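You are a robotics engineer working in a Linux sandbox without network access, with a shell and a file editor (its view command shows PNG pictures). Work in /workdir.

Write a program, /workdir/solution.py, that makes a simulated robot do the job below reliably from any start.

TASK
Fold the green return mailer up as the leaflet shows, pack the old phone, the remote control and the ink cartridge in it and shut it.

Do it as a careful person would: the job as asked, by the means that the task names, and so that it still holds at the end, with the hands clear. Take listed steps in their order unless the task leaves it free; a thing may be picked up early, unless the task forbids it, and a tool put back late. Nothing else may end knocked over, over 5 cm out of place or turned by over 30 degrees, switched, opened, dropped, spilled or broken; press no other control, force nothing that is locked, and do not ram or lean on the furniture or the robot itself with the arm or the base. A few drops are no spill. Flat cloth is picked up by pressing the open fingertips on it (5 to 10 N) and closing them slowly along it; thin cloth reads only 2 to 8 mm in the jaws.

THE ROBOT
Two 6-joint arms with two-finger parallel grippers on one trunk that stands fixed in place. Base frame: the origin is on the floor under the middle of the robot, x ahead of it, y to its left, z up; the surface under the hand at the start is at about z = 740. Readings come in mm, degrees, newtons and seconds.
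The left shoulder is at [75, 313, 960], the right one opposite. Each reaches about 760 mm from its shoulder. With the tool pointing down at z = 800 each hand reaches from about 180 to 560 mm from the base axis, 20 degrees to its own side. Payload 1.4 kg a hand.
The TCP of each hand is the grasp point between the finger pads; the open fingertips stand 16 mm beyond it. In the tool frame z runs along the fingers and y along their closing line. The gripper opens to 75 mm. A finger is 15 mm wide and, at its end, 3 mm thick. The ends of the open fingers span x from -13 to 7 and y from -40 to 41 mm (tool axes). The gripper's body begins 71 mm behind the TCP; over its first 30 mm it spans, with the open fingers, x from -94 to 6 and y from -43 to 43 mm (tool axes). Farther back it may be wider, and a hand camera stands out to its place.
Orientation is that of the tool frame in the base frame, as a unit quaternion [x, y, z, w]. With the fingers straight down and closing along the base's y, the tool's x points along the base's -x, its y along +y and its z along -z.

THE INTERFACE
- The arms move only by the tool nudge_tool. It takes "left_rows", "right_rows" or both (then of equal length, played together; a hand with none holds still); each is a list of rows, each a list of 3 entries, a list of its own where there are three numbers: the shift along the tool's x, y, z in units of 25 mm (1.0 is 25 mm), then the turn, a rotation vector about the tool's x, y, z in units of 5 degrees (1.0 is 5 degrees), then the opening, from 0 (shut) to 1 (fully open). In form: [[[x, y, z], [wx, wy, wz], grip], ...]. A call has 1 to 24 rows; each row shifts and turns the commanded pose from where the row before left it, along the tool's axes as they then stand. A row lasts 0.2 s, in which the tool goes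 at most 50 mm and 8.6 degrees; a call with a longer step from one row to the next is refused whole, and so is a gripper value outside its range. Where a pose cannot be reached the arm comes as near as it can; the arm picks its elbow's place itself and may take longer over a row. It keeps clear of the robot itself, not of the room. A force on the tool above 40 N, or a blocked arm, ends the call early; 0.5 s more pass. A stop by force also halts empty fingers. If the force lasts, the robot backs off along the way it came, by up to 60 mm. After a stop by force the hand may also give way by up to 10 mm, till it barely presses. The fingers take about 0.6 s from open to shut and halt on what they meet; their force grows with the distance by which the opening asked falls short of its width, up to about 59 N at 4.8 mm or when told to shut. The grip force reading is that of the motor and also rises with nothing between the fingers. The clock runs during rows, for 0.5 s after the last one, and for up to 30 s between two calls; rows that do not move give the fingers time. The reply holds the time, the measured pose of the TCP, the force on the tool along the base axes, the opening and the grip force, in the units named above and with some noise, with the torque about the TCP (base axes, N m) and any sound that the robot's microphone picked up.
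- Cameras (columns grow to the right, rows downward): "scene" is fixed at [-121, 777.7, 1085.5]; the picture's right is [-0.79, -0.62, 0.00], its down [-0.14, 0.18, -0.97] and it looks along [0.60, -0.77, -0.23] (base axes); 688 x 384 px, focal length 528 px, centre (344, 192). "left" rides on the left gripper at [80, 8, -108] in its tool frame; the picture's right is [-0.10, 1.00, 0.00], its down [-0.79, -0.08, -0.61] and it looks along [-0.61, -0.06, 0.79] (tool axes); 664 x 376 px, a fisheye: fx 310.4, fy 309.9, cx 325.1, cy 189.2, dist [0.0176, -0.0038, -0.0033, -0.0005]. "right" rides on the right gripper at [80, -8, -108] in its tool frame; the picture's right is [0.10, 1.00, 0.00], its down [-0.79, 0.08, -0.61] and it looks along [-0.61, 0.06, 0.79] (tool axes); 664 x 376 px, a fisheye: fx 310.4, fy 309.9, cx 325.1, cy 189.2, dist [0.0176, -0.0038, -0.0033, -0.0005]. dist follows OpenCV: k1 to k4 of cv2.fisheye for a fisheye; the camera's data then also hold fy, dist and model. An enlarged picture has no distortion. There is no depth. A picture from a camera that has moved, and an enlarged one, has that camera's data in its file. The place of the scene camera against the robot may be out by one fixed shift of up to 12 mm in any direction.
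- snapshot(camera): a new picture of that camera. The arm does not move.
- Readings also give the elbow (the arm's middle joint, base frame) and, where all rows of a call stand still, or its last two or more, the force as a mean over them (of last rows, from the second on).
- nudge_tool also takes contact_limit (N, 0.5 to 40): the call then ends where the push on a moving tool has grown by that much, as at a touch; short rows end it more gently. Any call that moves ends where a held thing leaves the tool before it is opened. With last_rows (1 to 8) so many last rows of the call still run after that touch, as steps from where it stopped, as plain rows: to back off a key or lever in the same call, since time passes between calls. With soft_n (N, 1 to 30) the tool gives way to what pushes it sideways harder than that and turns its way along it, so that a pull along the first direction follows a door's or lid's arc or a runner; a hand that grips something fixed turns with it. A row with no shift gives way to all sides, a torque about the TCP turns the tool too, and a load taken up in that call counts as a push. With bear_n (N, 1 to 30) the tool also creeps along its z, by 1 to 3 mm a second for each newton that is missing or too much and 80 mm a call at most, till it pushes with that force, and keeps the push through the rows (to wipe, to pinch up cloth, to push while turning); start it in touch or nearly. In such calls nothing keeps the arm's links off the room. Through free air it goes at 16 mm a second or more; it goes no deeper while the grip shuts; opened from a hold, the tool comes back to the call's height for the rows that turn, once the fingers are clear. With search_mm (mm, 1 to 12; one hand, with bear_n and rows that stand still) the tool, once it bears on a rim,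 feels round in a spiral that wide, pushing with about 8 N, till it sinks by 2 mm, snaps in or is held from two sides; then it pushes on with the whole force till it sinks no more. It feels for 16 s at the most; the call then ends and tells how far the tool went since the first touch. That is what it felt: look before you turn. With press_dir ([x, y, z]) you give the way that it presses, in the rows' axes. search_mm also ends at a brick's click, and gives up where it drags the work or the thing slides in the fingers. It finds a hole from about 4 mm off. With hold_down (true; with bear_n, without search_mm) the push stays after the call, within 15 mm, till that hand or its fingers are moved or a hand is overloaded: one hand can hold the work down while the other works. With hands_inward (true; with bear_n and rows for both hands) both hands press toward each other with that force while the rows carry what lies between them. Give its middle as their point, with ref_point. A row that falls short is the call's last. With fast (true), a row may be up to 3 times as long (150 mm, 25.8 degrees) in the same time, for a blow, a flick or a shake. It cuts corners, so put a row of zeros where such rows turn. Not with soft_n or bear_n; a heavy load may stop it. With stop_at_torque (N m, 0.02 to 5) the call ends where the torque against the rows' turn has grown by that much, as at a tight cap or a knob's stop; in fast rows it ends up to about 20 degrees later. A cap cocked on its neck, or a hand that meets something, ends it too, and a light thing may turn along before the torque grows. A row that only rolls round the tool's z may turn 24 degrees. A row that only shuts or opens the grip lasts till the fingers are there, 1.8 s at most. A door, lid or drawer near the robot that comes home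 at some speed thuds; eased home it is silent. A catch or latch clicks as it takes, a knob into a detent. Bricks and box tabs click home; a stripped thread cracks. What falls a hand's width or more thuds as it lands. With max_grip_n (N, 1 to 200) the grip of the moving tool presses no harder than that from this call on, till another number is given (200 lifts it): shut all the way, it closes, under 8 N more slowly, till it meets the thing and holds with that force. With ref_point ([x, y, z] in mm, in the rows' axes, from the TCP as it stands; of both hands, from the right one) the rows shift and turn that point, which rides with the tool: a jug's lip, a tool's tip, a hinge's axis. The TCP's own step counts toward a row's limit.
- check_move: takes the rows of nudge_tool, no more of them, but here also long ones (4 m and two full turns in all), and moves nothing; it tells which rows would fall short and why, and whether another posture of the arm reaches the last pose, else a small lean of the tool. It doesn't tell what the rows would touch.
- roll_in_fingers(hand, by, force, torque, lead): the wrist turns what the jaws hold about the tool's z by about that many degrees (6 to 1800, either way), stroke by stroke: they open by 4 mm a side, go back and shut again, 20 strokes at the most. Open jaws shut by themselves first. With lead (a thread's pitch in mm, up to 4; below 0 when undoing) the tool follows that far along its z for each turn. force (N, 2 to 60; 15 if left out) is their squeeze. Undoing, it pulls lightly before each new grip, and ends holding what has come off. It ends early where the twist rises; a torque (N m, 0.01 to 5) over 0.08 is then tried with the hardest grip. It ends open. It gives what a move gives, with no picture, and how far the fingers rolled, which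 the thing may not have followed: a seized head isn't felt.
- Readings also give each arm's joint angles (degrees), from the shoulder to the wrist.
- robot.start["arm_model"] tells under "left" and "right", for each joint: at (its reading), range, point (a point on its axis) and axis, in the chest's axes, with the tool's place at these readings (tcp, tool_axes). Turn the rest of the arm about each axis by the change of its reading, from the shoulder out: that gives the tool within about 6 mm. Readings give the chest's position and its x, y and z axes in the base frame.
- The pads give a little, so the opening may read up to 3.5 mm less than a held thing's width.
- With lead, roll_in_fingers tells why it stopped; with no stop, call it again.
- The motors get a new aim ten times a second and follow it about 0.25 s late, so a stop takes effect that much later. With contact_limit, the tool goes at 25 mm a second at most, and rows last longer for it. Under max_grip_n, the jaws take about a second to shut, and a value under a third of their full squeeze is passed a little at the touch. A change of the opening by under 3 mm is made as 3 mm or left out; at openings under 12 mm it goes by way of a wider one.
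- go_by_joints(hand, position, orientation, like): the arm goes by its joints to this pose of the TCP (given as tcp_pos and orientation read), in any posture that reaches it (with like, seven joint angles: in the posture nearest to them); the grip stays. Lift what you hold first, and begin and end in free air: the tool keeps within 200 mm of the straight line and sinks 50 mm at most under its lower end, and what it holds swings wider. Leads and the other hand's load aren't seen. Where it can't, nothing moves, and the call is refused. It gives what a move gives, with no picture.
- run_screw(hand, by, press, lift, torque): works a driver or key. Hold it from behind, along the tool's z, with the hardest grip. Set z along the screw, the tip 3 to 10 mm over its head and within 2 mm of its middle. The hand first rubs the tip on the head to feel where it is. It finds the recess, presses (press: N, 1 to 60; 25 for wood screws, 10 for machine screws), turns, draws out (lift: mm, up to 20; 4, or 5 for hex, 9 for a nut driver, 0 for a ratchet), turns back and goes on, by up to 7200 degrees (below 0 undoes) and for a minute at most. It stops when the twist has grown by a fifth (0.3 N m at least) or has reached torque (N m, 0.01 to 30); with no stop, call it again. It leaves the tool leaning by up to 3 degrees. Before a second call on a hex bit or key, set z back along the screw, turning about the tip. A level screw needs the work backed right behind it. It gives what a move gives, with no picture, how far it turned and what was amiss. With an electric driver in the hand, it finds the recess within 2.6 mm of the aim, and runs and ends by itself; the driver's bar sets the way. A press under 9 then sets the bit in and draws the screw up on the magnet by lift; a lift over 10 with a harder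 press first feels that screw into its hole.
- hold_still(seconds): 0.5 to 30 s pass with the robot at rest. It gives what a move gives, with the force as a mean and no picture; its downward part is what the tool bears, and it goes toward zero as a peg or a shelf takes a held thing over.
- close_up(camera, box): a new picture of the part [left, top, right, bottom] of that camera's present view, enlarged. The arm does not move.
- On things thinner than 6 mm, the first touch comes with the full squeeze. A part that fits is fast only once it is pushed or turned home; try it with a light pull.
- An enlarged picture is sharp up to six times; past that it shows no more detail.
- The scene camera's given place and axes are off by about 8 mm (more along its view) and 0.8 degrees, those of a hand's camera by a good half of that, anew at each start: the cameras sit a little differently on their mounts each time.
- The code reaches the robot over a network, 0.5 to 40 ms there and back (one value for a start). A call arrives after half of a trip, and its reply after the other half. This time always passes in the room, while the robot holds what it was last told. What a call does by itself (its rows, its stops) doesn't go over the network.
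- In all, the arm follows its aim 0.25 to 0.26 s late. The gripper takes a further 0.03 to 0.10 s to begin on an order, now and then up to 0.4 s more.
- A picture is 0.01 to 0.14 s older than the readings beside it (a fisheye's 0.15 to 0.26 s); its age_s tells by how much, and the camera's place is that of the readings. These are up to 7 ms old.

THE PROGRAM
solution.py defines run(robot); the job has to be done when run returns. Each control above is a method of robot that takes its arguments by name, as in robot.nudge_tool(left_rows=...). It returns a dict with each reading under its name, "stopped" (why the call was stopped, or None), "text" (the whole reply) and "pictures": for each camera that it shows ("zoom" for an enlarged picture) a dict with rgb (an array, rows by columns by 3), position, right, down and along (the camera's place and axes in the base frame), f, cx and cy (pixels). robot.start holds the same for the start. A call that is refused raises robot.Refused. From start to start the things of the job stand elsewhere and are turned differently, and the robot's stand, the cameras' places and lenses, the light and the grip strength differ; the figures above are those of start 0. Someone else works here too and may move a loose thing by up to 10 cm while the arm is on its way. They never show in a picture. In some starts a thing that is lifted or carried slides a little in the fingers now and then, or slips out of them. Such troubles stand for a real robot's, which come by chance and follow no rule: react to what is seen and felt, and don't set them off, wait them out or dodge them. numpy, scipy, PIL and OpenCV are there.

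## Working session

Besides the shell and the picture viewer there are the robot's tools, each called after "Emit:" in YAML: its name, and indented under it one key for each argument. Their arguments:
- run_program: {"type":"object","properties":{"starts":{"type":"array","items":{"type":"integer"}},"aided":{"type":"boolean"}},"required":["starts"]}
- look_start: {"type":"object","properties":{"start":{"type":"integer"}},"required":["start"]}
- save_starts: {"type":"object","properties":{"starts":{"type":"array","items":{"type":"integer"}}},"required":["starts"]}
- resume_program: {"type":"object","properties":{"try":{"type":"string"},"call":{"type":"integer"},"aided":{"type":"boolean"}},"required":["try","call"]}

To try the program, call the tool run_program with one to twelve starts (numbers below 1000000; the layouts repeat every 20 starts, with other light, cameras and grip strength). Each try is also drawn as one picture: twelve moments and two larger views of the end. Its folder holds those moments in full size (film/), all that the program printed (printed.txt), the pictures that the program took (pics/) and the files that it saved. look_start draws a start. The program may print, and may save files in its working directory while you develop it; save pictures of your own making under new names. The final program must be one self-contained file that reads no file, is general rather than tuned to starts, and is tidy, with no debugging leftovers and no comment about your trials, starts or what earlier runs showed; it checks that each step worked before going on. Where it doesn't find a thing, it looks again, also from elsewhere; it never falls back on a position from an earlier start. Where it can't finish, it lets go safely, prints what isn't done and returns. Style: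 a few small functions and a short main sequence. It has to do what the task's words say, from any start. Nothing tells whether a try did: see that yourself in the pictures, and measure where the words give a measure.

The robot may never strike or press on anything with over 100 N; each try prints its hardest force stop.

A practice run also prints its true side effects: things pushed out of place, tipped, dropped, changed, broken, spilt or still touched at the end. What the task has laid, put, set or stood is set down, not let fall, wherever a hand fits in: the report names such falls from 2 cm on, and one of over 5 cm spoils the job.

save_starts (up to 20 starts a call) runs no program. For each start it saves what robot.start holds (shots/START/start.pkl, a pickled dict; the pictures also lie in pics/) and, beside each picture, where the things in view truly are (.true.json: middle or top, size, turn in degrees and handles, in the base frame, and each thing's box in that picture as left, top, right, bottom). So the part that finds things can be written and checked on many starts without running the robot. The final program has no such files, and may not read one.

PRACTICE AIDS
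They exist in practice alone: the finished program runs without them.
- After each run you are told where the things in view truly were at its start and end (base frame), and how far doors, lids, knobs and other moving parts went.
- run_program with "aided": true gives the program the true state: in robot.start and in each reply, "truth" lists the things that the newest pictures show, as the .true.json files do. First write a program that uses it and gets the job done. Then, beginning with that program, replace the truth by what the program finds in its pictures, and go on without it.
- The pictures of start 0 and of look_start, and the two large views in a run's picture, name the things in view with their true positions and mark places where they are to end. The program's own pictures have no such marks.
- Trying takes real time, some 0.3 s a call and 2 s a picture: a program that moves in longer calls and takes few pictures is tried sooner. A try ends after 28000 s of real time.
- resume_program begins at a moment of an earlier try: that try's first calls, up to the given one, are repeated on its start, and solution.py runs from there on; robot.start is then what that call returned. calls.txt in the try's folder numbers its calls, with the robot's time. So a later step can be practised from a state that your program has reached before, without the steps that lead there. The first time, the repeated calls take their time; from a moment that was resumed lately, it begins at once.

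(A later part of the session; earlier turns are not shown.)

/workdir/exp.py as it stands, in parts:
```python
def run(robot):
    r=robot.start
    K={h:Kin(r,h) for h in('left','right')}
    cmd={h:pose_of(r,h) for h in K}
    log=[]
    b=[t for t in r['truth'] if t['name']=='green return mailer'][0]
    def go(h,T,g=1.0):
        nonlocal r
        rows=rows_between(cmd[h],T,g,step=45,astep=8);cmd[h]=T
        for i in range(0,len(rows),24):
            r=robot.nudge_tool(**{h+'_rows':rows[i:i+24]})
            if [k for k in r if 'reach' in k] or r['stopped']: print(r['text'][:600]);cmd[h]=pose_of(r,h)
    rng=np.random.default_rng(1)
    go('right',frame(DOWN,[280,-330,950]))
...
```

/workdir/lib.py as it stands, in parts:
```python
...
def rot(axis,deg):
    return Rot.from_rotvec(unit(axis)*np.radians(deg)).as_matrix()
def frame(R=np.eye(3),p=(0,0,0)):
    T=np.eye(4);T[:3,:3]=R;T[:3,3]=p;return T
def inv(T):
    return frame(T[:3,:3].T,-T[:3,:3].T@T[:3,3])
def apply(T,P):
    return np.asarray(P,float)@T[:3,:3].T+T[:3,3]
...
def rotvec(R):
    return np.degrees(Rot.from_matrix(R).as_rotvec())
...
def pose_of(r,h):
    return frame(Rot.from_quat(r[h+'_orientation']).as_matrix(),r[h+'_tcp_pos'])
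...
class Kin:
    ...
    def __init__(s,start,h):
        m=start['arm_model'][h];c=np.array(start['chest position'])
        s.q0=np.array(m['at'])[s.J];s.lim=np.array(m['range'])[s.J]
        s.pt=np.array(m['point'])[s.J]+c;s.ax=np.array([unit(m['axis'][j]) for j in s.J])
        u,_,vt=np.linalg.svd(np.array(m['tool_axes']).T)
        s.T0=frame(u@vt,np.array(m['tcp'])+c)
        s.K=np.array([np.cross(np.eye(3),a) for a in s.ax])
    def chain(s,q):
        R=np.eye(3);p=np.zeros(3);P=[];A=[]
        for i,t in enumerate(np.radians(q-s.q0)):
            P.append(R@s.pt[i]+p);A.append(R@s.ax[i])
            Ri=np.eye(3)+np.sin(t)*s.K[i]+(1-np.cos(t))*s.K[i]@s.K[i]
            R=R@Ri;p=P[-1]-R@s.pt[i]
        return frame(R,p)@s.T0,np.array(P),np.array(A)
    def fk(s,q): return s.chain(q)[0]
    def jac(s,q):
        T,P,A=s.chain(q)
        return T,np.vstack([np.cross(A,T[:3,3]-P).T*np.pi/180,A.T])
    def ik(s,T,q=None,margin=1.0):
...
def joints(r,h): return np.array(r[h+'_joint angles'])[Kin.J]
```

```bash
cd /workdir; cat > vis.py <<'EOF'
from lib import *
from scipy.optimize import least_squares
HALF=[(-119,0),(-120.5,5.5),(-124.5,9.5),(-129.7,11),(-129.7,95.3),(-127.4,97),(-125.4,122.8),(-111.4,147),(-64,147),(-60.1,143),(-60.1,97),(-57.5,104),(-57.5,172),(-53.2,172.5),(-50.6,249.3),(50.6,249.3),(53.2,172.5),(57.5,172),(57.5,104),(60.1,97),(60.1,143),(64,147),(111.4,147),(125.4,122.8),(127.4,97),(130.3,94),(130.6,88),(132.5,88),(137.5,105),(143.7,116),(152.7,127.4),(165.7,139.8),(179,150.7),(209.5,150.7),(233.2,87.6),(239.5,87.4),(240.3,82.4),(285.5,82.4),(293,80.8),(299.8,76.4),(304.2,69.8),(305.7,62.4),(305.7,0)]
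OUT=np.array(HALF+[(u,-v) for u,v in HALF[-2:0:-1]])
def edge_samples(poly,step=5,z=0):
    P=[];N=[]
    s=np.sign(cv2.contourArea(poly.astype(np.float32),True))
    for a,b in zip(poly,np.roll(poly,-1,0)):
        L=np.linalg.norm(b-a)
        if L<6: continue
        n=max(1,int((L-3)/step));d=(b-a)/L
        for t in (np.arange(n)+.5)/n:
            P.append([*(a+d*(1.5+t*(L-3))),z]);N.append([s*d[1],-s*d[0],0])
    return np.array(P),np.array(N)
def cam_pose(c):
    u,_,vt=np.linalg.svd(np.array([c['right'],c['down'],c['along']]).T)
    return frame(u@vt,c['position'])
def project(c,P):
    "camera-frame points to pixels"
    if c.get('model')!='fisheye':
        return P[...,:2]/np.maximum(P[...,2:],1e-3)*c['f']+[c['cx']-.5,c['cy']-.5]
    r=np.maximum(np.hypot(P[...,0],P[...,1]),1e-9);t=np.minimum(np.arctan2(r,P[...,2]),1.6);k=c['dist']
    d=t*(1+t**2*(k[0]+t**2*(k[1]+t**2*(k[2]+t**2*k[3]))))/r
    return P[...,:2]*d[...,None]*[c['f'],c['fy']]+[c['cx']-.5,c['cy']-.5]
def rays(c,px):
    m=(np.asarray(px,float)+.5-[c['cx'],c['cy']])/[c['f'],c.get('fy',c['f'])]
    if c.get('model')!='fisheye':
        d=np.concatenate([m,np.ones_like(m[...,:1])],-1);return d/np.linalg.norm(d,axis=-1,keepdims=True)
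    r=np.maximum(np.linalg.norm(m,axis=-1),1e-9);t=r.copy();k=c['dist']
    for _ in range(6): t=r/(1+t**2*(k[0]+t**2*(k[1]+t**2*(k[2]+t**2*k[3]))))
    return np.concatenate([m*(np.sin(t)/r)[...,None],np.cos(t)[...,None]],-1)
def sample(img,px):
    return cv2.remap(img,px[...,0].astype(np.float32),px[...,1].astype(np.float32),cv2.INTER_LINEAR,borderMode=cv2.BORDER_CONSTANT)
def chroma(rgb):
    f=cv2.GaussianBlur(rgb.astype(np.float32),(0,0),0.7)
    return (f[...,1]-f[...,0])/(f[...,1]+f[...,0]+8),(f[...,0]-f[...,2])/(f[...,2]+f[...,0]+8)
def twist(x):
    return frame(Rot.from_rotvec(np.radians(x[3:6])).as_matrix(),x[:3])
EP,EN=edge_samples(OUT,4,1.4)
def fit_flat(c,T,spans=(40,25,12,6,3,3)):
    "T: blank in the camera frame"
    g,w=chroma(c['rgb']);H,W=g.shape
    green=np.clip((g-0.06)/0.08,0,1);wood=np.clip((w-0.08)/0.06,0,1)*(g<0.03)
    img=np.dstack([green,wood,c['rgb'][...,0].astype(np.float32)]).astype(np.float32)
    T0=T
    for span in spans:
        p=project(c,apply(T,EP));t=project(c,apply(T,EP+np.cross(Z,EN)*.5))-p;o=project(c,apply(T,EP+EN*.5))-p
        n=np.c_[t[:,1],-t[:,0]];n/=np.linalg.norm(n,axis=1,keepdims=True)+1e-9;n*=np.sign((n*o).sum(1))[:,None]
        s=np.arange(-span-6,span+6.1,0.5);pr=sample(img,p[:,None]+s[None,:,None]*n[:,None])
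        def mean(a,i,j):
            k=np.arange(12,len(s)-12);return np.mean([a[:,k+d] for d in range(i,j+1)],0)
        sc=mean(pr[...,0],-8,-2)*mean(pr[...,1],6,12);e=mean(pr[...,0],-3,-1)-mean(pr[...,0],1,3)
        tot=e*(sc>0.4)*(1-0.5*np.abs(s[12:-12])/span);k=tot.argmax(1);i=np.arange(len(k))
        ok=(tot[i,k]>0.2)&(p[:,0]>8)&(p[:,0]<W-8)&(p[:,1]>8)&(p[:,1]<H-8)
        ww=np.clip(e,0,1)*(np.abs(np.arange(e.shape[1])[None]-k[:,None])<=3)
        d=(ww*s[12:-12]).sum(1)/(ww.sum(1)+1e-9)
        q=(p+d[:,None]*n)[ok];n=n[ok];P=EP[ok]
        if ok.sum()<15: return T,0,9,q
        def res(x):
            F=twist(x)@T;D=F@inv(T0)
            return np.r_[((project(c,apply(F,P))-q)*n).sum(1),D[:3,3]/30,rotvec(D[:3,:3])/10]
        x=least_squares(res,np.zeros(6),loss='cauchy',f_scale=max(.5,span/6),max_nfev=15)
        T=twist(x.x)@T
    r=x.fun[:-6]
    return T,int((np.abs(r)<1).sum()),np.median(np.abs(r)),q
def box_truth(truth):
    t={x['name']:x for x in truth};b=t['green return mailer'];c=np.array(b['centre']);a=b['yaw']+90
    return frame(rot(Z,a),[c[0],c[1],741.4])
EOF
cat > cal1.py <<'EOF'
from vis import *
import sys
from PIL import Image
for run in sys.argv[1:]:
    D=pickle.load(open(f'runs/{run}/log.pkl','rb'));B=box_truth(D['start']['truth'])
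    ims=[]
    for e in D['log']:
        c=e['pic'];C=cam_pose(c);best=None
        for dx in ([0,0,0],[4,0,0],[-4,0,0],[0,4,0],[0,-4,0]):
            o=fit_flat(c,twist(np.r_[0,0,0,dx])@inv(C)@B)
            if best is None or o[1]>best[1]: best=o
        T,n,m,q=best
        Ct=B@inv(T);F=pose_of(e['r'],e['h']);M=inv(F)@C;Ft=Ct@inv(M)
        e['Ct']=Ct;e['n']=n;e['m']=m;e['T']=T
        if run==sys.argv[1]: print(e['h'][0],n,round(m,2),joints(e['r'],e['h']).round(0),'cmd',F[:3,3]-e['cmd'][:3,3],rotvec(F[:3,:3]@e['cmd'][:3,:3].T),'true',Ft[:3,3]-F[:3,3],rotvec(Ft[:3,:3]@F[:3,:3].T))
        im=c['rgb'].copy()
        for p in project(c,apply(T,EP)): cv2.circle(im,tuple(int(round(x)) for x in np.clip(p,-9,999)),1,(255,0,0),-1)
        ims.append(im)
    pickle.dump(D,open(f'runs/{run}/log2.pkl','wb'))
    Image.fromarray(np.vstack([np.hstack(ims[i:i+2]) for i in (0,2)])).save('v/a.png')
EOF
time python3 cal1.py 005_start5 005_start10
```

```text
l 250 0.12 [ -2.  23. 125.  22.  50. -10.] cmd [5.7 1.8 4.7] [ 1.1 -1.1  0.2] true [-4.8 -2.7  1.7] [-0.8  0.8 -0.4]
l 165 0.13 [ 18.  23. 104.  37.  96. 101.] cmd [-1.7  1.4  5.6] [-0.9 -0.6 -0.3] true [ 3.9 -0.5 -5.8] [-0.6  2.7 -0.9]
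l 159 0.1 [ 32.  30. 102.  40.  61. 107.] cmd [-3.4  5.4  0.1] [ 0.9 -0.2 -0.1] true [ 5.1 -0.3 -1.2] [-0.1  2.  -0.7]
l 132 0.1 [ 43.  23. 109.  67.  93. 108.] cmd [ 1.8 -2.6 -4.1] [-0.4  0.9 -0.1] true [ 3.1 -1.6 -3.5] [-0.2  3.   0.7]
l 206 0.13 [32. 32. 83. 61. 78. 78.] cmd [-0.   2.5  3. ] [ 0.6 -0.5  0.7] true [-0.6 -2.2 -2.5] [ 0.2  2.4 -0.9]
l 102 0.15 [38. 34. 88. 55. 49. 28.] cmd [1.7 5.5 1.9] [ 0.7 -0.7  1. ] true [-0.8  3.1  2.1] [ 0.   1.7 -0.6]
l 141 0.16 [44. 43. 72. 61. 56.  1.] cmd [-1.3  0.9  7. ] [-0.9  0.3  0.8] true [-1.7  7.  -0.8] [ 0.4  1.8 -0.6]
l 204 0.14 [ 26.  48.  54.  81.  85. -28.] cmd [-1.1  2.5  3.7] [-1.1 -0.4  0.8] true [-4.8  6.3 -4.2] [-0.4  2.1 -0.5]
l 199 0.12 [ 36.  63.  42.  75. 108.  82.] cmd [0.4 0.3 6.6] [-1.1  0.2 -0.4] true [ 1.2  3.  -8.8] [ 0.4  3.1 -0.3]
l 235 0.15 [21. 26. 94. 59. 87. -2.] cmd [ 3.8 -1.7 -4.3] [ 0.7 -0.1  0.4] true [-6.9  0.9 -3. ] [-0.2  2.2 -0.7]
l 191 0.15 [ 4. 42. 73. 71. 61. 74.] cmd [0.7 1.  5.7] [ 0.7 -1.5 -1. ] true [ 5.1 -3.8  2.9] [-2.   1.6 -0.6]
l 184 0.13 [ 35.  33. 106.  25.  88. -28.] cmd [-1.1  1.  -7.4] [0.3 1.5 0.8] true [-4.4  9.9 -9.7] [ 0.5  2.3 -0.9]
l 215 0.16 [ 16.  23. 114.  38.  61. -46.] cmd [ 3.6  0.6 -4.3] [1.  0.3 0.5] true [-6.4  2.8 -4. ] [-0.4  1.4 -0.5]
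l 115 0.11 [ 18.  33. 109.   6.  64.  72.] cmd [ 2.7  1.2 12.5] [-0.6 -1.4 -0.5] true [ 2.  -2.2 -2. ] [ 0.5  1.9 -1.2]
l 179 0.13 [ 21.  21. 110.  48.  90. 100.] cmd [-5.7  1.5 -9.7] [ 0.   1.9 -0.2] true [ 2.8 -1.4 -4.1] [-0.9  2.7 -0.5]
l 248 0.13 [ 17.  14. 112.  63.  84.  -4.] cmd [ 5.5  0.7 -3.5] [ 0.3 -0.3  1.1] true [-5.6  0.6 -0.9] [-0.7  1.7 -0.2]
l 140 0.15 [ 30.  53.  78.  68.  67. -15.] cmd [3.  2.4 3.7] [ 0.4 -1.2  0.3] true [-3.5  4.6  1.7] [-0.4  1.5  0.2]
l 217 0.11 [ 26.  25. 125. -10.  69.   6.] cmd [-3.  -2.9 -8.4] [ 0.3  1.1 -1.3] true [-5.4  1.7 -9.7] [ 0.8  1.6 -1.7]
l 220 0.14 [ 23.  22. 126.  26.  83.  19.] cmd [-6.8  0.1 -2.2] [-0.2  0.9 -0.9] true [-6.1 -0.4 -3.7] [-0.3  2.2 -1.2]
l 237 0.15 [42. 35. 90. 65. 75. 58.] cmd [ 3.3  5.8 -1.6] [-0.1 -1.3 -0.4] true [-0.7  0.5 -0.7] [ 0.1  2.  -0.3]
l 201 0.11 [ 43.   8. 141.   6.  79. -18.] cmd [-1.7  0.9 -4.4] [1.1 0.6 0.7] true [-5.5  7.1 -9.5] [ 1.1  1.6 -1.1]
l 153 0.15 [ 49.  28.  88.  50.  70. -33.] cmd [2.6 1.9 0.6] [-0.2 -1.2  1. ] true [-1.2 12.3 -7.1] [ 1.1  1.7 -0.8]
r 134 0.16 [ 26.   5. 146.   5.  96. 101.] cmd [ 4.2 -0.4  7.2] [ 0.5 -0.5  0.6] true [  4.   -8.5 -10.7] [-2.4  2.2  0.2]
r 104 0.15 [26. 67. 57. 52. 46. 51.] cmd [ 3.3 -1.4  3.9] [-0.5 -0.9 -0.7] true [ 3.1  0.4 -7. ] [-3.4  2.2  0.5]
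r 165 0.12 [ 30.  12. 148.  -1.  59. 111.] cmd [-1.   2.  -4.5] [0.1 0.8 0.6] true [  4.6  -6.4 -12.8] [-2.3  2.3  0.3]
r 121 0.21 [ 24.  46.  77.  62. 101.  99.] cmd [-0.7  2.   6.3] [ 0.8 -0.6 -0.5] true [ 1.5 -4.8 -4.3] [-2.1  2.2  0.7]
r 178 0.14 [ 20.  43.  91.  54.  55. -62.] cmd [ 1.  -3.4  3.3] [-0.9 -0.7 -0.7] true [ 0.7 -0.4 -1.7] [-2.1  1.9  0.8]
r 137 0.18 [ 43.  35. 106.  35. 116. -46.] cmd [2.1 2.2 2.5] [0.9 0.7 0.5] true [ 5.4 -7.  -3.5] [-3.2  1.   0.4]
r 96 0.17 [ -3.  16. 136.   8.  62.  67.] cmd [-1.5 -0.5 -6.3] [-1.   1.3  0.7] true [ 2.8  4.1 -9.5] [-0.7  3.3  0.6]
r 192 0.15 [ 33.  14. 115.  42.  80.  21.] cmd [-2.7 -2.1  0.1] [ 0.7  0.3 -0.6] true [ 3.2 -7.1 -6.1] [-2.8  1.7  0.4]
r 186 0.14 [27. 41. 88. 40. 49. 11.] cmd [-3.1 -0.2  1.9] [-0.8 -0.5 -0.1] true [ 0.7  0.4 -5.4] [-3.   2.2  0.7]
r 160 0.11 [ 46.  16. 105.  55.  98. -12.] cmd [ 2.4  1.5 -4.1] [ 0.2  0.8 -0.5] true [ 4.9 -8.7 -4.7] [-3.2  0.9  0.3]
r 186 0.14 [35. 26. 96. 26. 74. 21.] cmd [-8.6 -5.8  1.1] [-1.3  0.2  0.6] true [  2.2  -3.2 -10.5] [-3.1  1.8  0.3]
r 237 0.12 [  4.  19. 134.  27.  51.  37.] cmd [ 4.  -3.1  1. ] [-0.8 -1.   0.2] true [ 3.1  2.5 -4.2] [-1.2  2.7  1. ]
r 130 0.14 [ 29.   9. 138.  27.  70. 112.] cmd [-3.6 -3.8 -6.1] [-0.2  1.1  0.4] true [  2.6  -8.8 -10.5] [-2.2  2.3  0.5]
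r 171 0.1 [ 58.  15. 116.  34. 101. -25.] cmd [-0.4 -1.3 -3.8] [-0.3  1.5 -0.8] true [  6.9 -10.9  -7. ] [-3.6  0.3  0.2]
r 216 0.14 [  8.  40.  88.  71.  49. -92.] cmd [-0.9 -3.3  3.4] [-0.7 -0.4 -0.3] true [-0.9  3.3 -0. ] [-1.4  2.2  0.9]
r 159 0.13 [ 33.   2. 144.  13.  79. 108.] cmd [ 4.1  1.5 -1.3] [ 0.6 -0.   0.7] true [  4.7  -9.5 -12.7] [-2.5  2.1  0.2]
r 194 0.14 [  9.  23. 127.  17.  48.  51.] cmd [-0.8  1.  -0.6] [-0.7 -0.2 -0.4] true [ 2.9  2.9 -7. ] [-1.5  2.9  0.7]
r 164 0.14 [41. 44. 62. 71. 98. 34.] cmd [-1.8  0.9  2.6] [ 1.1  0.  -0.7] true [ 4.5 -7.2 -4.6] [-3.   1.3  0.5]
r 177 0.14 [ 36.  19. 108.  59.  56. 110.] cmd [-0.1 -1.4 -7.3] [-1.2  0.2  1. ] true [ 0.7 -7.6 -9.8] [-2.7  1.7  1.2]
r 188 0.12 [ 25.  27. 103.  30.  70.  28.] cmd [ 3.5  4.5 10.2] [ 0.6 -0.6 -0.2] true [ 1.6 -1.4 -7.1] [-2.7  2.3  0.3]
r 192 0.13 [ 9. 34. 93. 74. 71. 56.] cmd [-1.4  0.   1.7] [ 0.8 -0.7  0.7] true [ 1.9 -0.6 -2.5] [-1.3  2.6  1.4]
r 116 0.08 [ 35.  20. 131.  27.  72. 100.] cmd [-2.9 -3.8 -3.3] [0.1 1.4 0.6] true [  3.3 -10.3 -10.1] [-2.8  1.9  0.6]
real	0m28.981s
user	0m28.261s
sys	0m0.820s
```

View /workdir/v/a.png

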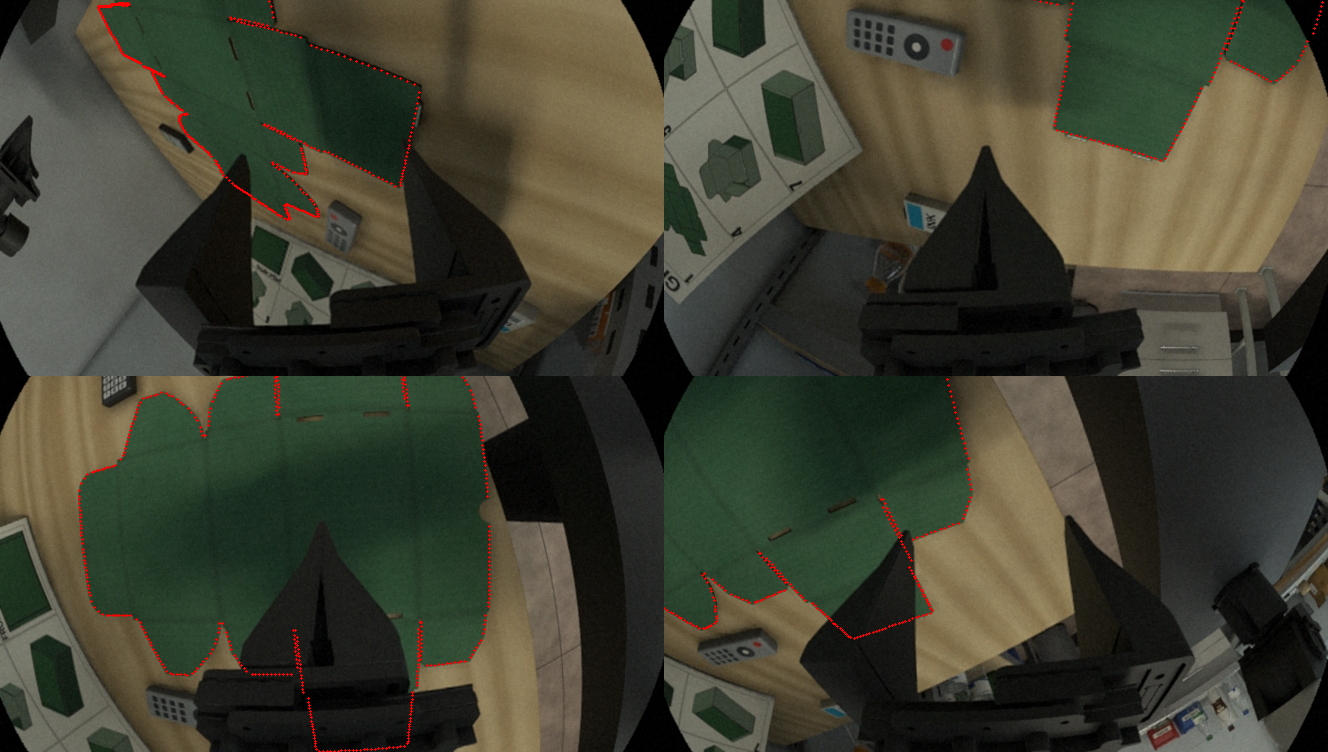

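```bash
cd /workdir; cat > cal2.py <<'EOF'
from vis import *
import sys
np.set_printoptions(precision=2)
def grav(K,q):
    T,P,A=K.chain(q)
    ms=[(1.47,(P[1]+P[2])/2,2),(0.98,(P[2]+P[3])/2,3),(0.47,(P[3]+P[4])/2,4),(0.4,P[5]+0,5),(0.75,apply(T,[-38,0,-85]),6)]
    tau=np.zeros(6)
    for m,c,k in ms:
        for i in range(k): tau[i]+=A[i]@np.cross((c-P[i])/1000,[0,0,-9.81*m])
    return tau
def fitrun(run,mode):
    D=pickle.load(open(f'runs/{run}/log2.pkl','rb'));B=box_truth(D['start']['truth'])
    K={h:Kin(D['start'],h) for h in('left','right')}
    L=[e for e in D['log'] if e['n']>60]
    prev={}
    for e in L:
        e['q']=joints(e['r'],e['h']);e['tau']=grav(K[e['h']],e['q'])
        e['F']=pose_of(e['r'],e['h']);e['M']=inv(e['F'])@cam_pose(e['pic'])
        e['q']=K[e['h']].ik(e['F'],e['q'],-5)[0] if 'ik' in mode else e['q']
        e['qc']=K[e['h']].ik(e['cmd'],e['q'],-5)[0]
    def res(x):
        Bx=B@frame(rot(Z,x[2]),[x[0],x[1],0]);out=[]
        for e in L:
            y=x[3:39] if e['h']=='left' else x[39:]
            dq=y[:6].copy()
            if 'g' in mode: dq+=y[12:18]*e['tau']
            if 'b' in mode: dq+=y[18:24]*np.tanh(e['tau']/0.05)
            if 'd' in mode: dq+=y[24:30]*np.tanh((e['qc']-e['q'])/0.2)
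            F=K[e['h']].fk(e['q']+dq)@inv(K[e['h']].fk(e['q']))@e['F']
            if 's' in mode: F=twist(y[30:36])@F
            Fm=Bx@inv(e['T'])@inv(e['M']@twist(y[6:12]))
            out.append(np.r_[Fm[:3,3]-F[:3,3],3*rotvec(Fm[:3,:3]@F[:3,:3].T)])
        return np.r_[np.ravel(out),x*0.1]
    s=least_squares(res,np.zeros(75),loss='soft_l1',max_nfev=12)
    r=s.fun[:-75].reshape(-1,6)
    print(run,mode,'rms',np.sqrt((r**2).mean(0))/[1,1,1,3,3,3],'box',s.x[:3])
    if len(mode)>=2:
        for y in(s.x[3:39],s.x[39:]): print('  off',y[:6],'mount',y[6:12],'g',y[12:18],'b',y[18:24],'d',y[24:30])
if __name__=='__main__':
  for run in('005_start5','005_start10'):
    for mode in('','g','gb','gbd'): fitrun(run,mode)
EOF
time python3 cal2.py
```

```text
005_start5  rms [1.02 0.81 0.82 0.27 0.2  0.22] box [-10.98  -4.23  -0.92]
005_start5 g rms [0.76 0.78 0.83 0.24 0.14 0.21] box [-11.34  -3.74  -0.81]
005_start5 gb rms [0.71 0.73 0.84 0.24 0.14 0.21] box [-11.43  -3.95  -0.84]
  off [ 0.02 -0.2   0.12  1.49 -1.47  0.64] mount [-1.25 -6.14  0.07  0.17 -1.01  1.8 ] g [ 0.    0.04  0.03  0.27  0.83 -0.19] b [ 0.   -0.2   0.12  0.13 -0.09  0.34] d [-0. -0. -0.  0.  0. -0.]
  off [ 0.03 -0.47  0.48  1.9   1.24  0.42] mount [ 1.03 -0.43  4.63  0.11 -0.09 -0.29] g [-0.    0.02  0.15  0.1  -0.29  0.08] b [-0.   -0.47  0.48  0.14  0.08  0.19] d [0. 0. 0. 0. 0. 0.]
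005_start5 gbd rms [0.5  0.6  0.69 0.23 0.14 0.15] box [-10.64  -4.13  -0.82]
  off [ 0.09 -0.09 -0.05  1.52 -1.45  0.48] mount [-1.65 -5.86 -0.5   0.16 -0.92  1.64] g [-0.    0.04  0.06  0.2   0.35 -0.19] b [-0.   -0.09 -0.05  0.09  0.04  0.31] d [-0.18 -0.1  -0.08 -0.08 -0.08 -0.04]
  off [-0.01 -0.39  0.34  1.93  1.14  0.11] mount [ 1.27 -0.14  4.36  0.15 -0.21 -0.15] g [ 0.    0.02  0.17  0.05  0.13 -0.16] b [-0.   -0.39  0.34  0.13  0.07  0.04] d [-0.14 -0.1  -0.02 -0.03  0.09 -0.05]
005_start10  rms [1.18 1.24 1.02 0.25 0.19 0.23] box [-3.35 -3.52 -1.06]
005_start10 g rms [1.4  1.46 0.92 0.27 0.18 0.23] box [-2.37 -1.95 -0.85]
005_start10 gb rms [1.7  1.37 0.97 0.29 0.19 0.21] box [-2.47 -1.77 -0.84]
  off [ 0.26 -0.8   0.12 -0.17  0.04  0.5 ] mount [-0.11  0.99 -1.68 -0.4   0.27 -0.15] g [-0.    0.1  -0.    0.52  0.51  0.03] b [ 0.   -0.8   0.12  0.11  0.16  0.51] d [ 0. -0.  0. -0. -0. -0.]
  off [-1.5   0.03 -0.4   1.18 -0.82  3.66] mount [ 1.6   0.1   2.05 -0.49 -0.08  0.04] g [ 0.   -0.01  0.24 -0.11 -0.47  0.  ] b [-0.    0.03 -0.4   0.25  0.01  0.05] d [0. 0. 0. 0. 0. 0.]
005_start10 gbd rms [1.01 0.97 0.87 0.27 0.17 0.19] box [-2.14 -1.28 -0.68]
  off [ 0.19 -0.79  0.22 -0.25  0.06  0.59] mount [-0.14  1.41 -2.04 -0.4   0.25 -0.16] g [ 0.    0.1  -0.02  0.45  0.38  0.03] b [-0.   -0.79  0.22  0.1   0.17  0.65] d [-0.12 -0.07 -0.07 -0.05 -0.1  -0.06]
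  off [-1.39 -0.1  -0.01  1.07 -1.    3.2 ] mount [ 1.16  0.19  1.48 -0.41 -0.47  0.38] g [-0.    0.04  0.08 -0.02 -0.29 -0.01] b [-0.   -0.1  -0.01  0.24  0.06 -0.11] d [-0.2  -0.11  0.02 -0.01  0.04 -0.15]
real	1m0.515s
user	1m8.523s
sys	0m0.184s
```

```bash
cd /workdir; cat > cal3.py <<'EOF'
from cal2 import *
for run in('005_start5','005_start10'):
    D=pickle.load(open(f'runs/{run}/log2.pkl','rb'))
    K={h:Kin(D['start'],h) for h in('left','right')}
    for h in K:
        d=[];
        for e in D['log']:
            if e['h']!=h: continue
            q=joints(e['r'],h);F=pose_of(e['r'],h)
            qc=K[h].ik(e['cmd'],q,-5)[0]
            d.append(np.r_[qc-q,K[h].fk(q)[:3,3]-F[:3,3],grav(K[h],q)[1:4],e['r'][h+'_ft_force']])
        d=np.array(d)
        if run=='005_start5' and h=='left': print(d[:14])
        print(run,h,'hi',np.percentile(d[:,:6],85,axis=0),'lo',np.percentile(d[:,:6],15,axis=0),np.abs(d[:,6:9]).max(0))
EOF
python3 cal3.py
```

```text
[[ -0.11   0.85   0.75  -0.53  -1.04  -0.05  -0.27   0.19  -0.22   7.42   4.01   0.31  -0.9    0.8    2.6 ]
 [  0.38   1.5   -1.06   0.55   0.77   0.59   0.06  -0.31   0.37   8.69   5.37   0.57  -6.4    2.3   -0.7 ]
 [  0.08   1.06  -1.1   -0.47  -0.93   0.34  -0.21  -0.1   -0.1    9.26   4.97   0.35  -4.9    3.9    1.1 ]
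 [  0.4   -1.32   0.64   0.43   0.74   0.89   0.04   0.26   0.02   7.46   4.14  -0.46   3.3   -3.    -1.3 ]
 [  0.04   0.83  -0.4   -0.2   -0.96  -0.58   0.32   0.64  -0.32   9.88   5.35   0.22  -4.2    2.1   -0.1 ]
 [  0.54   1.35  -1.2    0.23  -0.99  -0.56  -0.17  -0.04   0.21   9.88   5.09   0.13  -7.2    3.4   -0.8 ]
 [  0.35   1.5   -1.26   0.58   0.96  -0.59   0.3   -0.18   0.18  11.19   5.26   0.14  -8.3    6.1   -1.  ]
 [  0.58   1.89  -2.33   1.3    0.81  -0.    -0.01   0.18   0.08  11.58   5.19  -0.02 -10.1    3.8   -1.9 ]
 [  0.37   1.24  -0.76   0.3    1.01   0.82  -0.18  -0.14   0.32  12.99   5.32   0.1   -9.5    7.9   -0.5 ]
 [ -0.24  -1.35   0.83   0.28  -0.67  -0.7   -0.15   0.27  -0.44   8.85   5.11   0.09   6.5   -2.9   -0.2 ]
 [ -0.06   0.8    0.5   -0.34  -0.93   0.9    0.2    0.69  -0.16  10.85   5.02  -0.1    0.2    0.3    1.5 ]
 [  0.25  -1.67   1.01  -0.75   0.45  -0.66  -0.01  -0.22  -0.09   9.5    4.8    0.54   5.9   -3.6   -2.7 ]
 [ -0.06  -1.38   0.97   0.09  -0.97  -0.63   0.01   0.53  -0.35   7.94   4.54   0.19   5.8   -2.    -2.  ]
 [  0.45   1.56   0.13  -0.44   0.72   0.75   0.23  -0.01   0.22   9.75   5.05   0.95  -1.2    0.6    2.8 ]]
005_start5 left hi [0.48 1.48 0.81 0.68 0.8  0.81] lo [-0.13 -1.35 -1.25 -0.49 -0.96 -0.65] [0.51 0.69 0.44]
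005_start5 right hi [0.59 1.21 0.72 0.64 0.9  1.03] lo [-0.25 -1.27 -1.14 -0.97 -0.91 -0.61] [0.54 0.6  0.68]
005_start10 left hi [0.19 1.77 0.48 1.06 0.88 0.78] lo [-0.21 -1.26 -1.56 -0.62 -0.98 -0.72] [0.61 0.48 0.63]
005_start10 right hi [0.47 1.42 0.6  0.92 0.87 0.83] lo [-0.3  -0.98 -1.18 -0.77 -0.82 -0.34] [0.94 0.55 0.59]
```

```bash
cd /workdir; cat > cal3.py <<'EOF'
from cal2 import *
for run in('005_start5','005_start10'):
    D=pickle.load(open(f'runs/{run}/log2.pkl','rb'))
    K={h:Kin(D['start'],h) for h in('left','right')}
    for h in K:
        d=[];t=[]
        for e in D['log']:
            if e['h']!=h: continue
            q=joints(e['r'],h);F=pose_of(e['r'],h);q=K[h].ik(F,q,-5)[0]
            qc=K[h].ik(e['cmd'],q,-5)[0]
            _,J=K[h].jac(q);J[:3]*=180/np.pi/1000
            t.append(-J.T@np.r_[e['r'][h+'_ft_force'],e['r'][h+'_torque']]);d.append(np.radians(qc-q))
        d=np.array(d);t=np.array(t)
        f=np.array([np.polyfit(d[:,i],t[:,i],1) for i in range(6)])
        print(h,'kp',f[:,0],'bias',f[:,1],'corr',np.array([np.corrcoef(d[:,i],t[:,i])[0,1] for i in range(6)]),'max',np.percentile(abs(t),80,axis=0))
EOF
python3 cal3.py
```

```text
left kp [-34.13 -11.57 101.07 -61.58   2.29   7.84] bias [-0.11 -0.25 -0.02 -0.2   0.01  0.05] corr [-0.35 -0.35  0.91 -0.46  0.2   0.45] max [0.48 0.92 2.49 1.82 0.21 0.28]
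right kp [ 49.14 -11.86 105.81 -45.61  -8.54   1.57] bias [-0.44 -0.21 -0.33 -0.48  0.01 -0.  ] corr [ 0.45 -0.34  0.91 -0.47 -0.43  0.12] max [1.06 0.98 2.36 1.66 0.41 0.26]
left kp [ 15.07 -21.17  99.71 -32.74   1.81   9.3 ] bias [-0.16 -0.18  0.18 -0.35 -0.    0.05] corr [ 0.11 -0.67  0.88 -0.27  0.19  0.51] max [0.68 0.88 2.7  1.97 0.18 0.29]
right kp [ 54.61 -11.9   98.87 -47.66 -10.21  -1.56] bias [-0.31 -0.16 -0.19 -0.36  0.02  0.  ] corr [ 0.42 -0.35  0.89 -0.56 -0.45 -0.08] max [0.99 0.94 2.3  1.55 0.38 0.26]
```

```bash
cd /workdir; cat > t.py <<'EOF'
from vis import *
from PIL import Image
np.set_printoptions(precision=2)
tiles=[]
for s in range(8):
    d=pickle.load(open(f'shots/{s}/start.pkl','rb'))
    for h in('left','right'):
        c=d['pictures'][h];M=inv(pose_of(d,h))@cam_pose(c)
        p=project(c,apply(inv(M),[[6,-38.8,16],[6,38.8,16]]))
        if s<5: print(s,h,M[:3,3],rotvec(M[:3,:3]),c['f'],c['cx'],c['cy'],c['dist'],c['rgb'].shape)
        if h=='right':
            im=c['rgb'].copy()
            for q in p: cv2.circle(im,tuple(int(round(x)) for x in q),1,(255,0,0),-1)
            tiles.append(im[120:376,100:560])
Image.fromarray(np.vstack([np.hstack(tiles[i:i+3]) for i in (0,3)])).save('v/a.png')
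EOF
python3 t.py
```

```text
0 left [  80.39    7.63 -106.94] [-28.49 -31.39  91.72] 310.4 325.1 189.2 [ 0.02 -0.   -0.   -0.  ] (376, 664, 3)
0 right [  80.41   -8.79 -107.76] [-30.51 -27.75  81.14] 310.4 325.1 189.2 [ 0.02 -0.   -0.   -0.  ] (376, 664, 3)
1 left [  79.98    8.32 -106.87] [-28.35 -31.41  91.76] 310.4 325.1 189.2 [ 0.02 -0.   -0.   -0.  ] (376, 664, 3)
1 right [  80.73   -7.52 -107.9 ] [-30.48 -27.61  81.1 ] 310.4 325.1 189.2 [ 0.02 -0.   -0.   -0.  ] (376, 664, 3)
2 left [  79.84    7.46 -107.34] [-28.55 -31.33  91.64] 310.4 325.1 189.2 [ 0.02 -0.   -0.   -0.  ] (376, 664, 3)
2 right [  78.95   -7.55 -108.08] [-30.64 -27.74  80.96] 310.4 325.1 189.2 [ 0.02 -0.   -0.   -0.  ] (376, 664, 3)
3 left [  80.1     7.89 -107.48] [-28.45 -31.38  91.72] 310.4 325.1 189.2 [ 0.02 -0.   -0.   -0.  ] (376, 664, 3)
3 right [  80.14   -8.71 -107.64] [-30.59 -27.72  81.  ] 310.4 325.1 189.2 [ 0.02 -0.   -0.   -0.  ] (376, 664, 3)
4 left [  80.1     7.91 -107.25] [-28.49 -31.52  91.76] 310.4 325.1 189.2 [ 0.02 -0.   -0.   -0.  ] (376, 664, 3)
4 right [  80.32   -8.62 -107.72] [-30.57 -27.77  81.12] 310.4 325.1 189.2 [ 0.02 -0.   -0.   -0.  ] (376, 664, 3)
```

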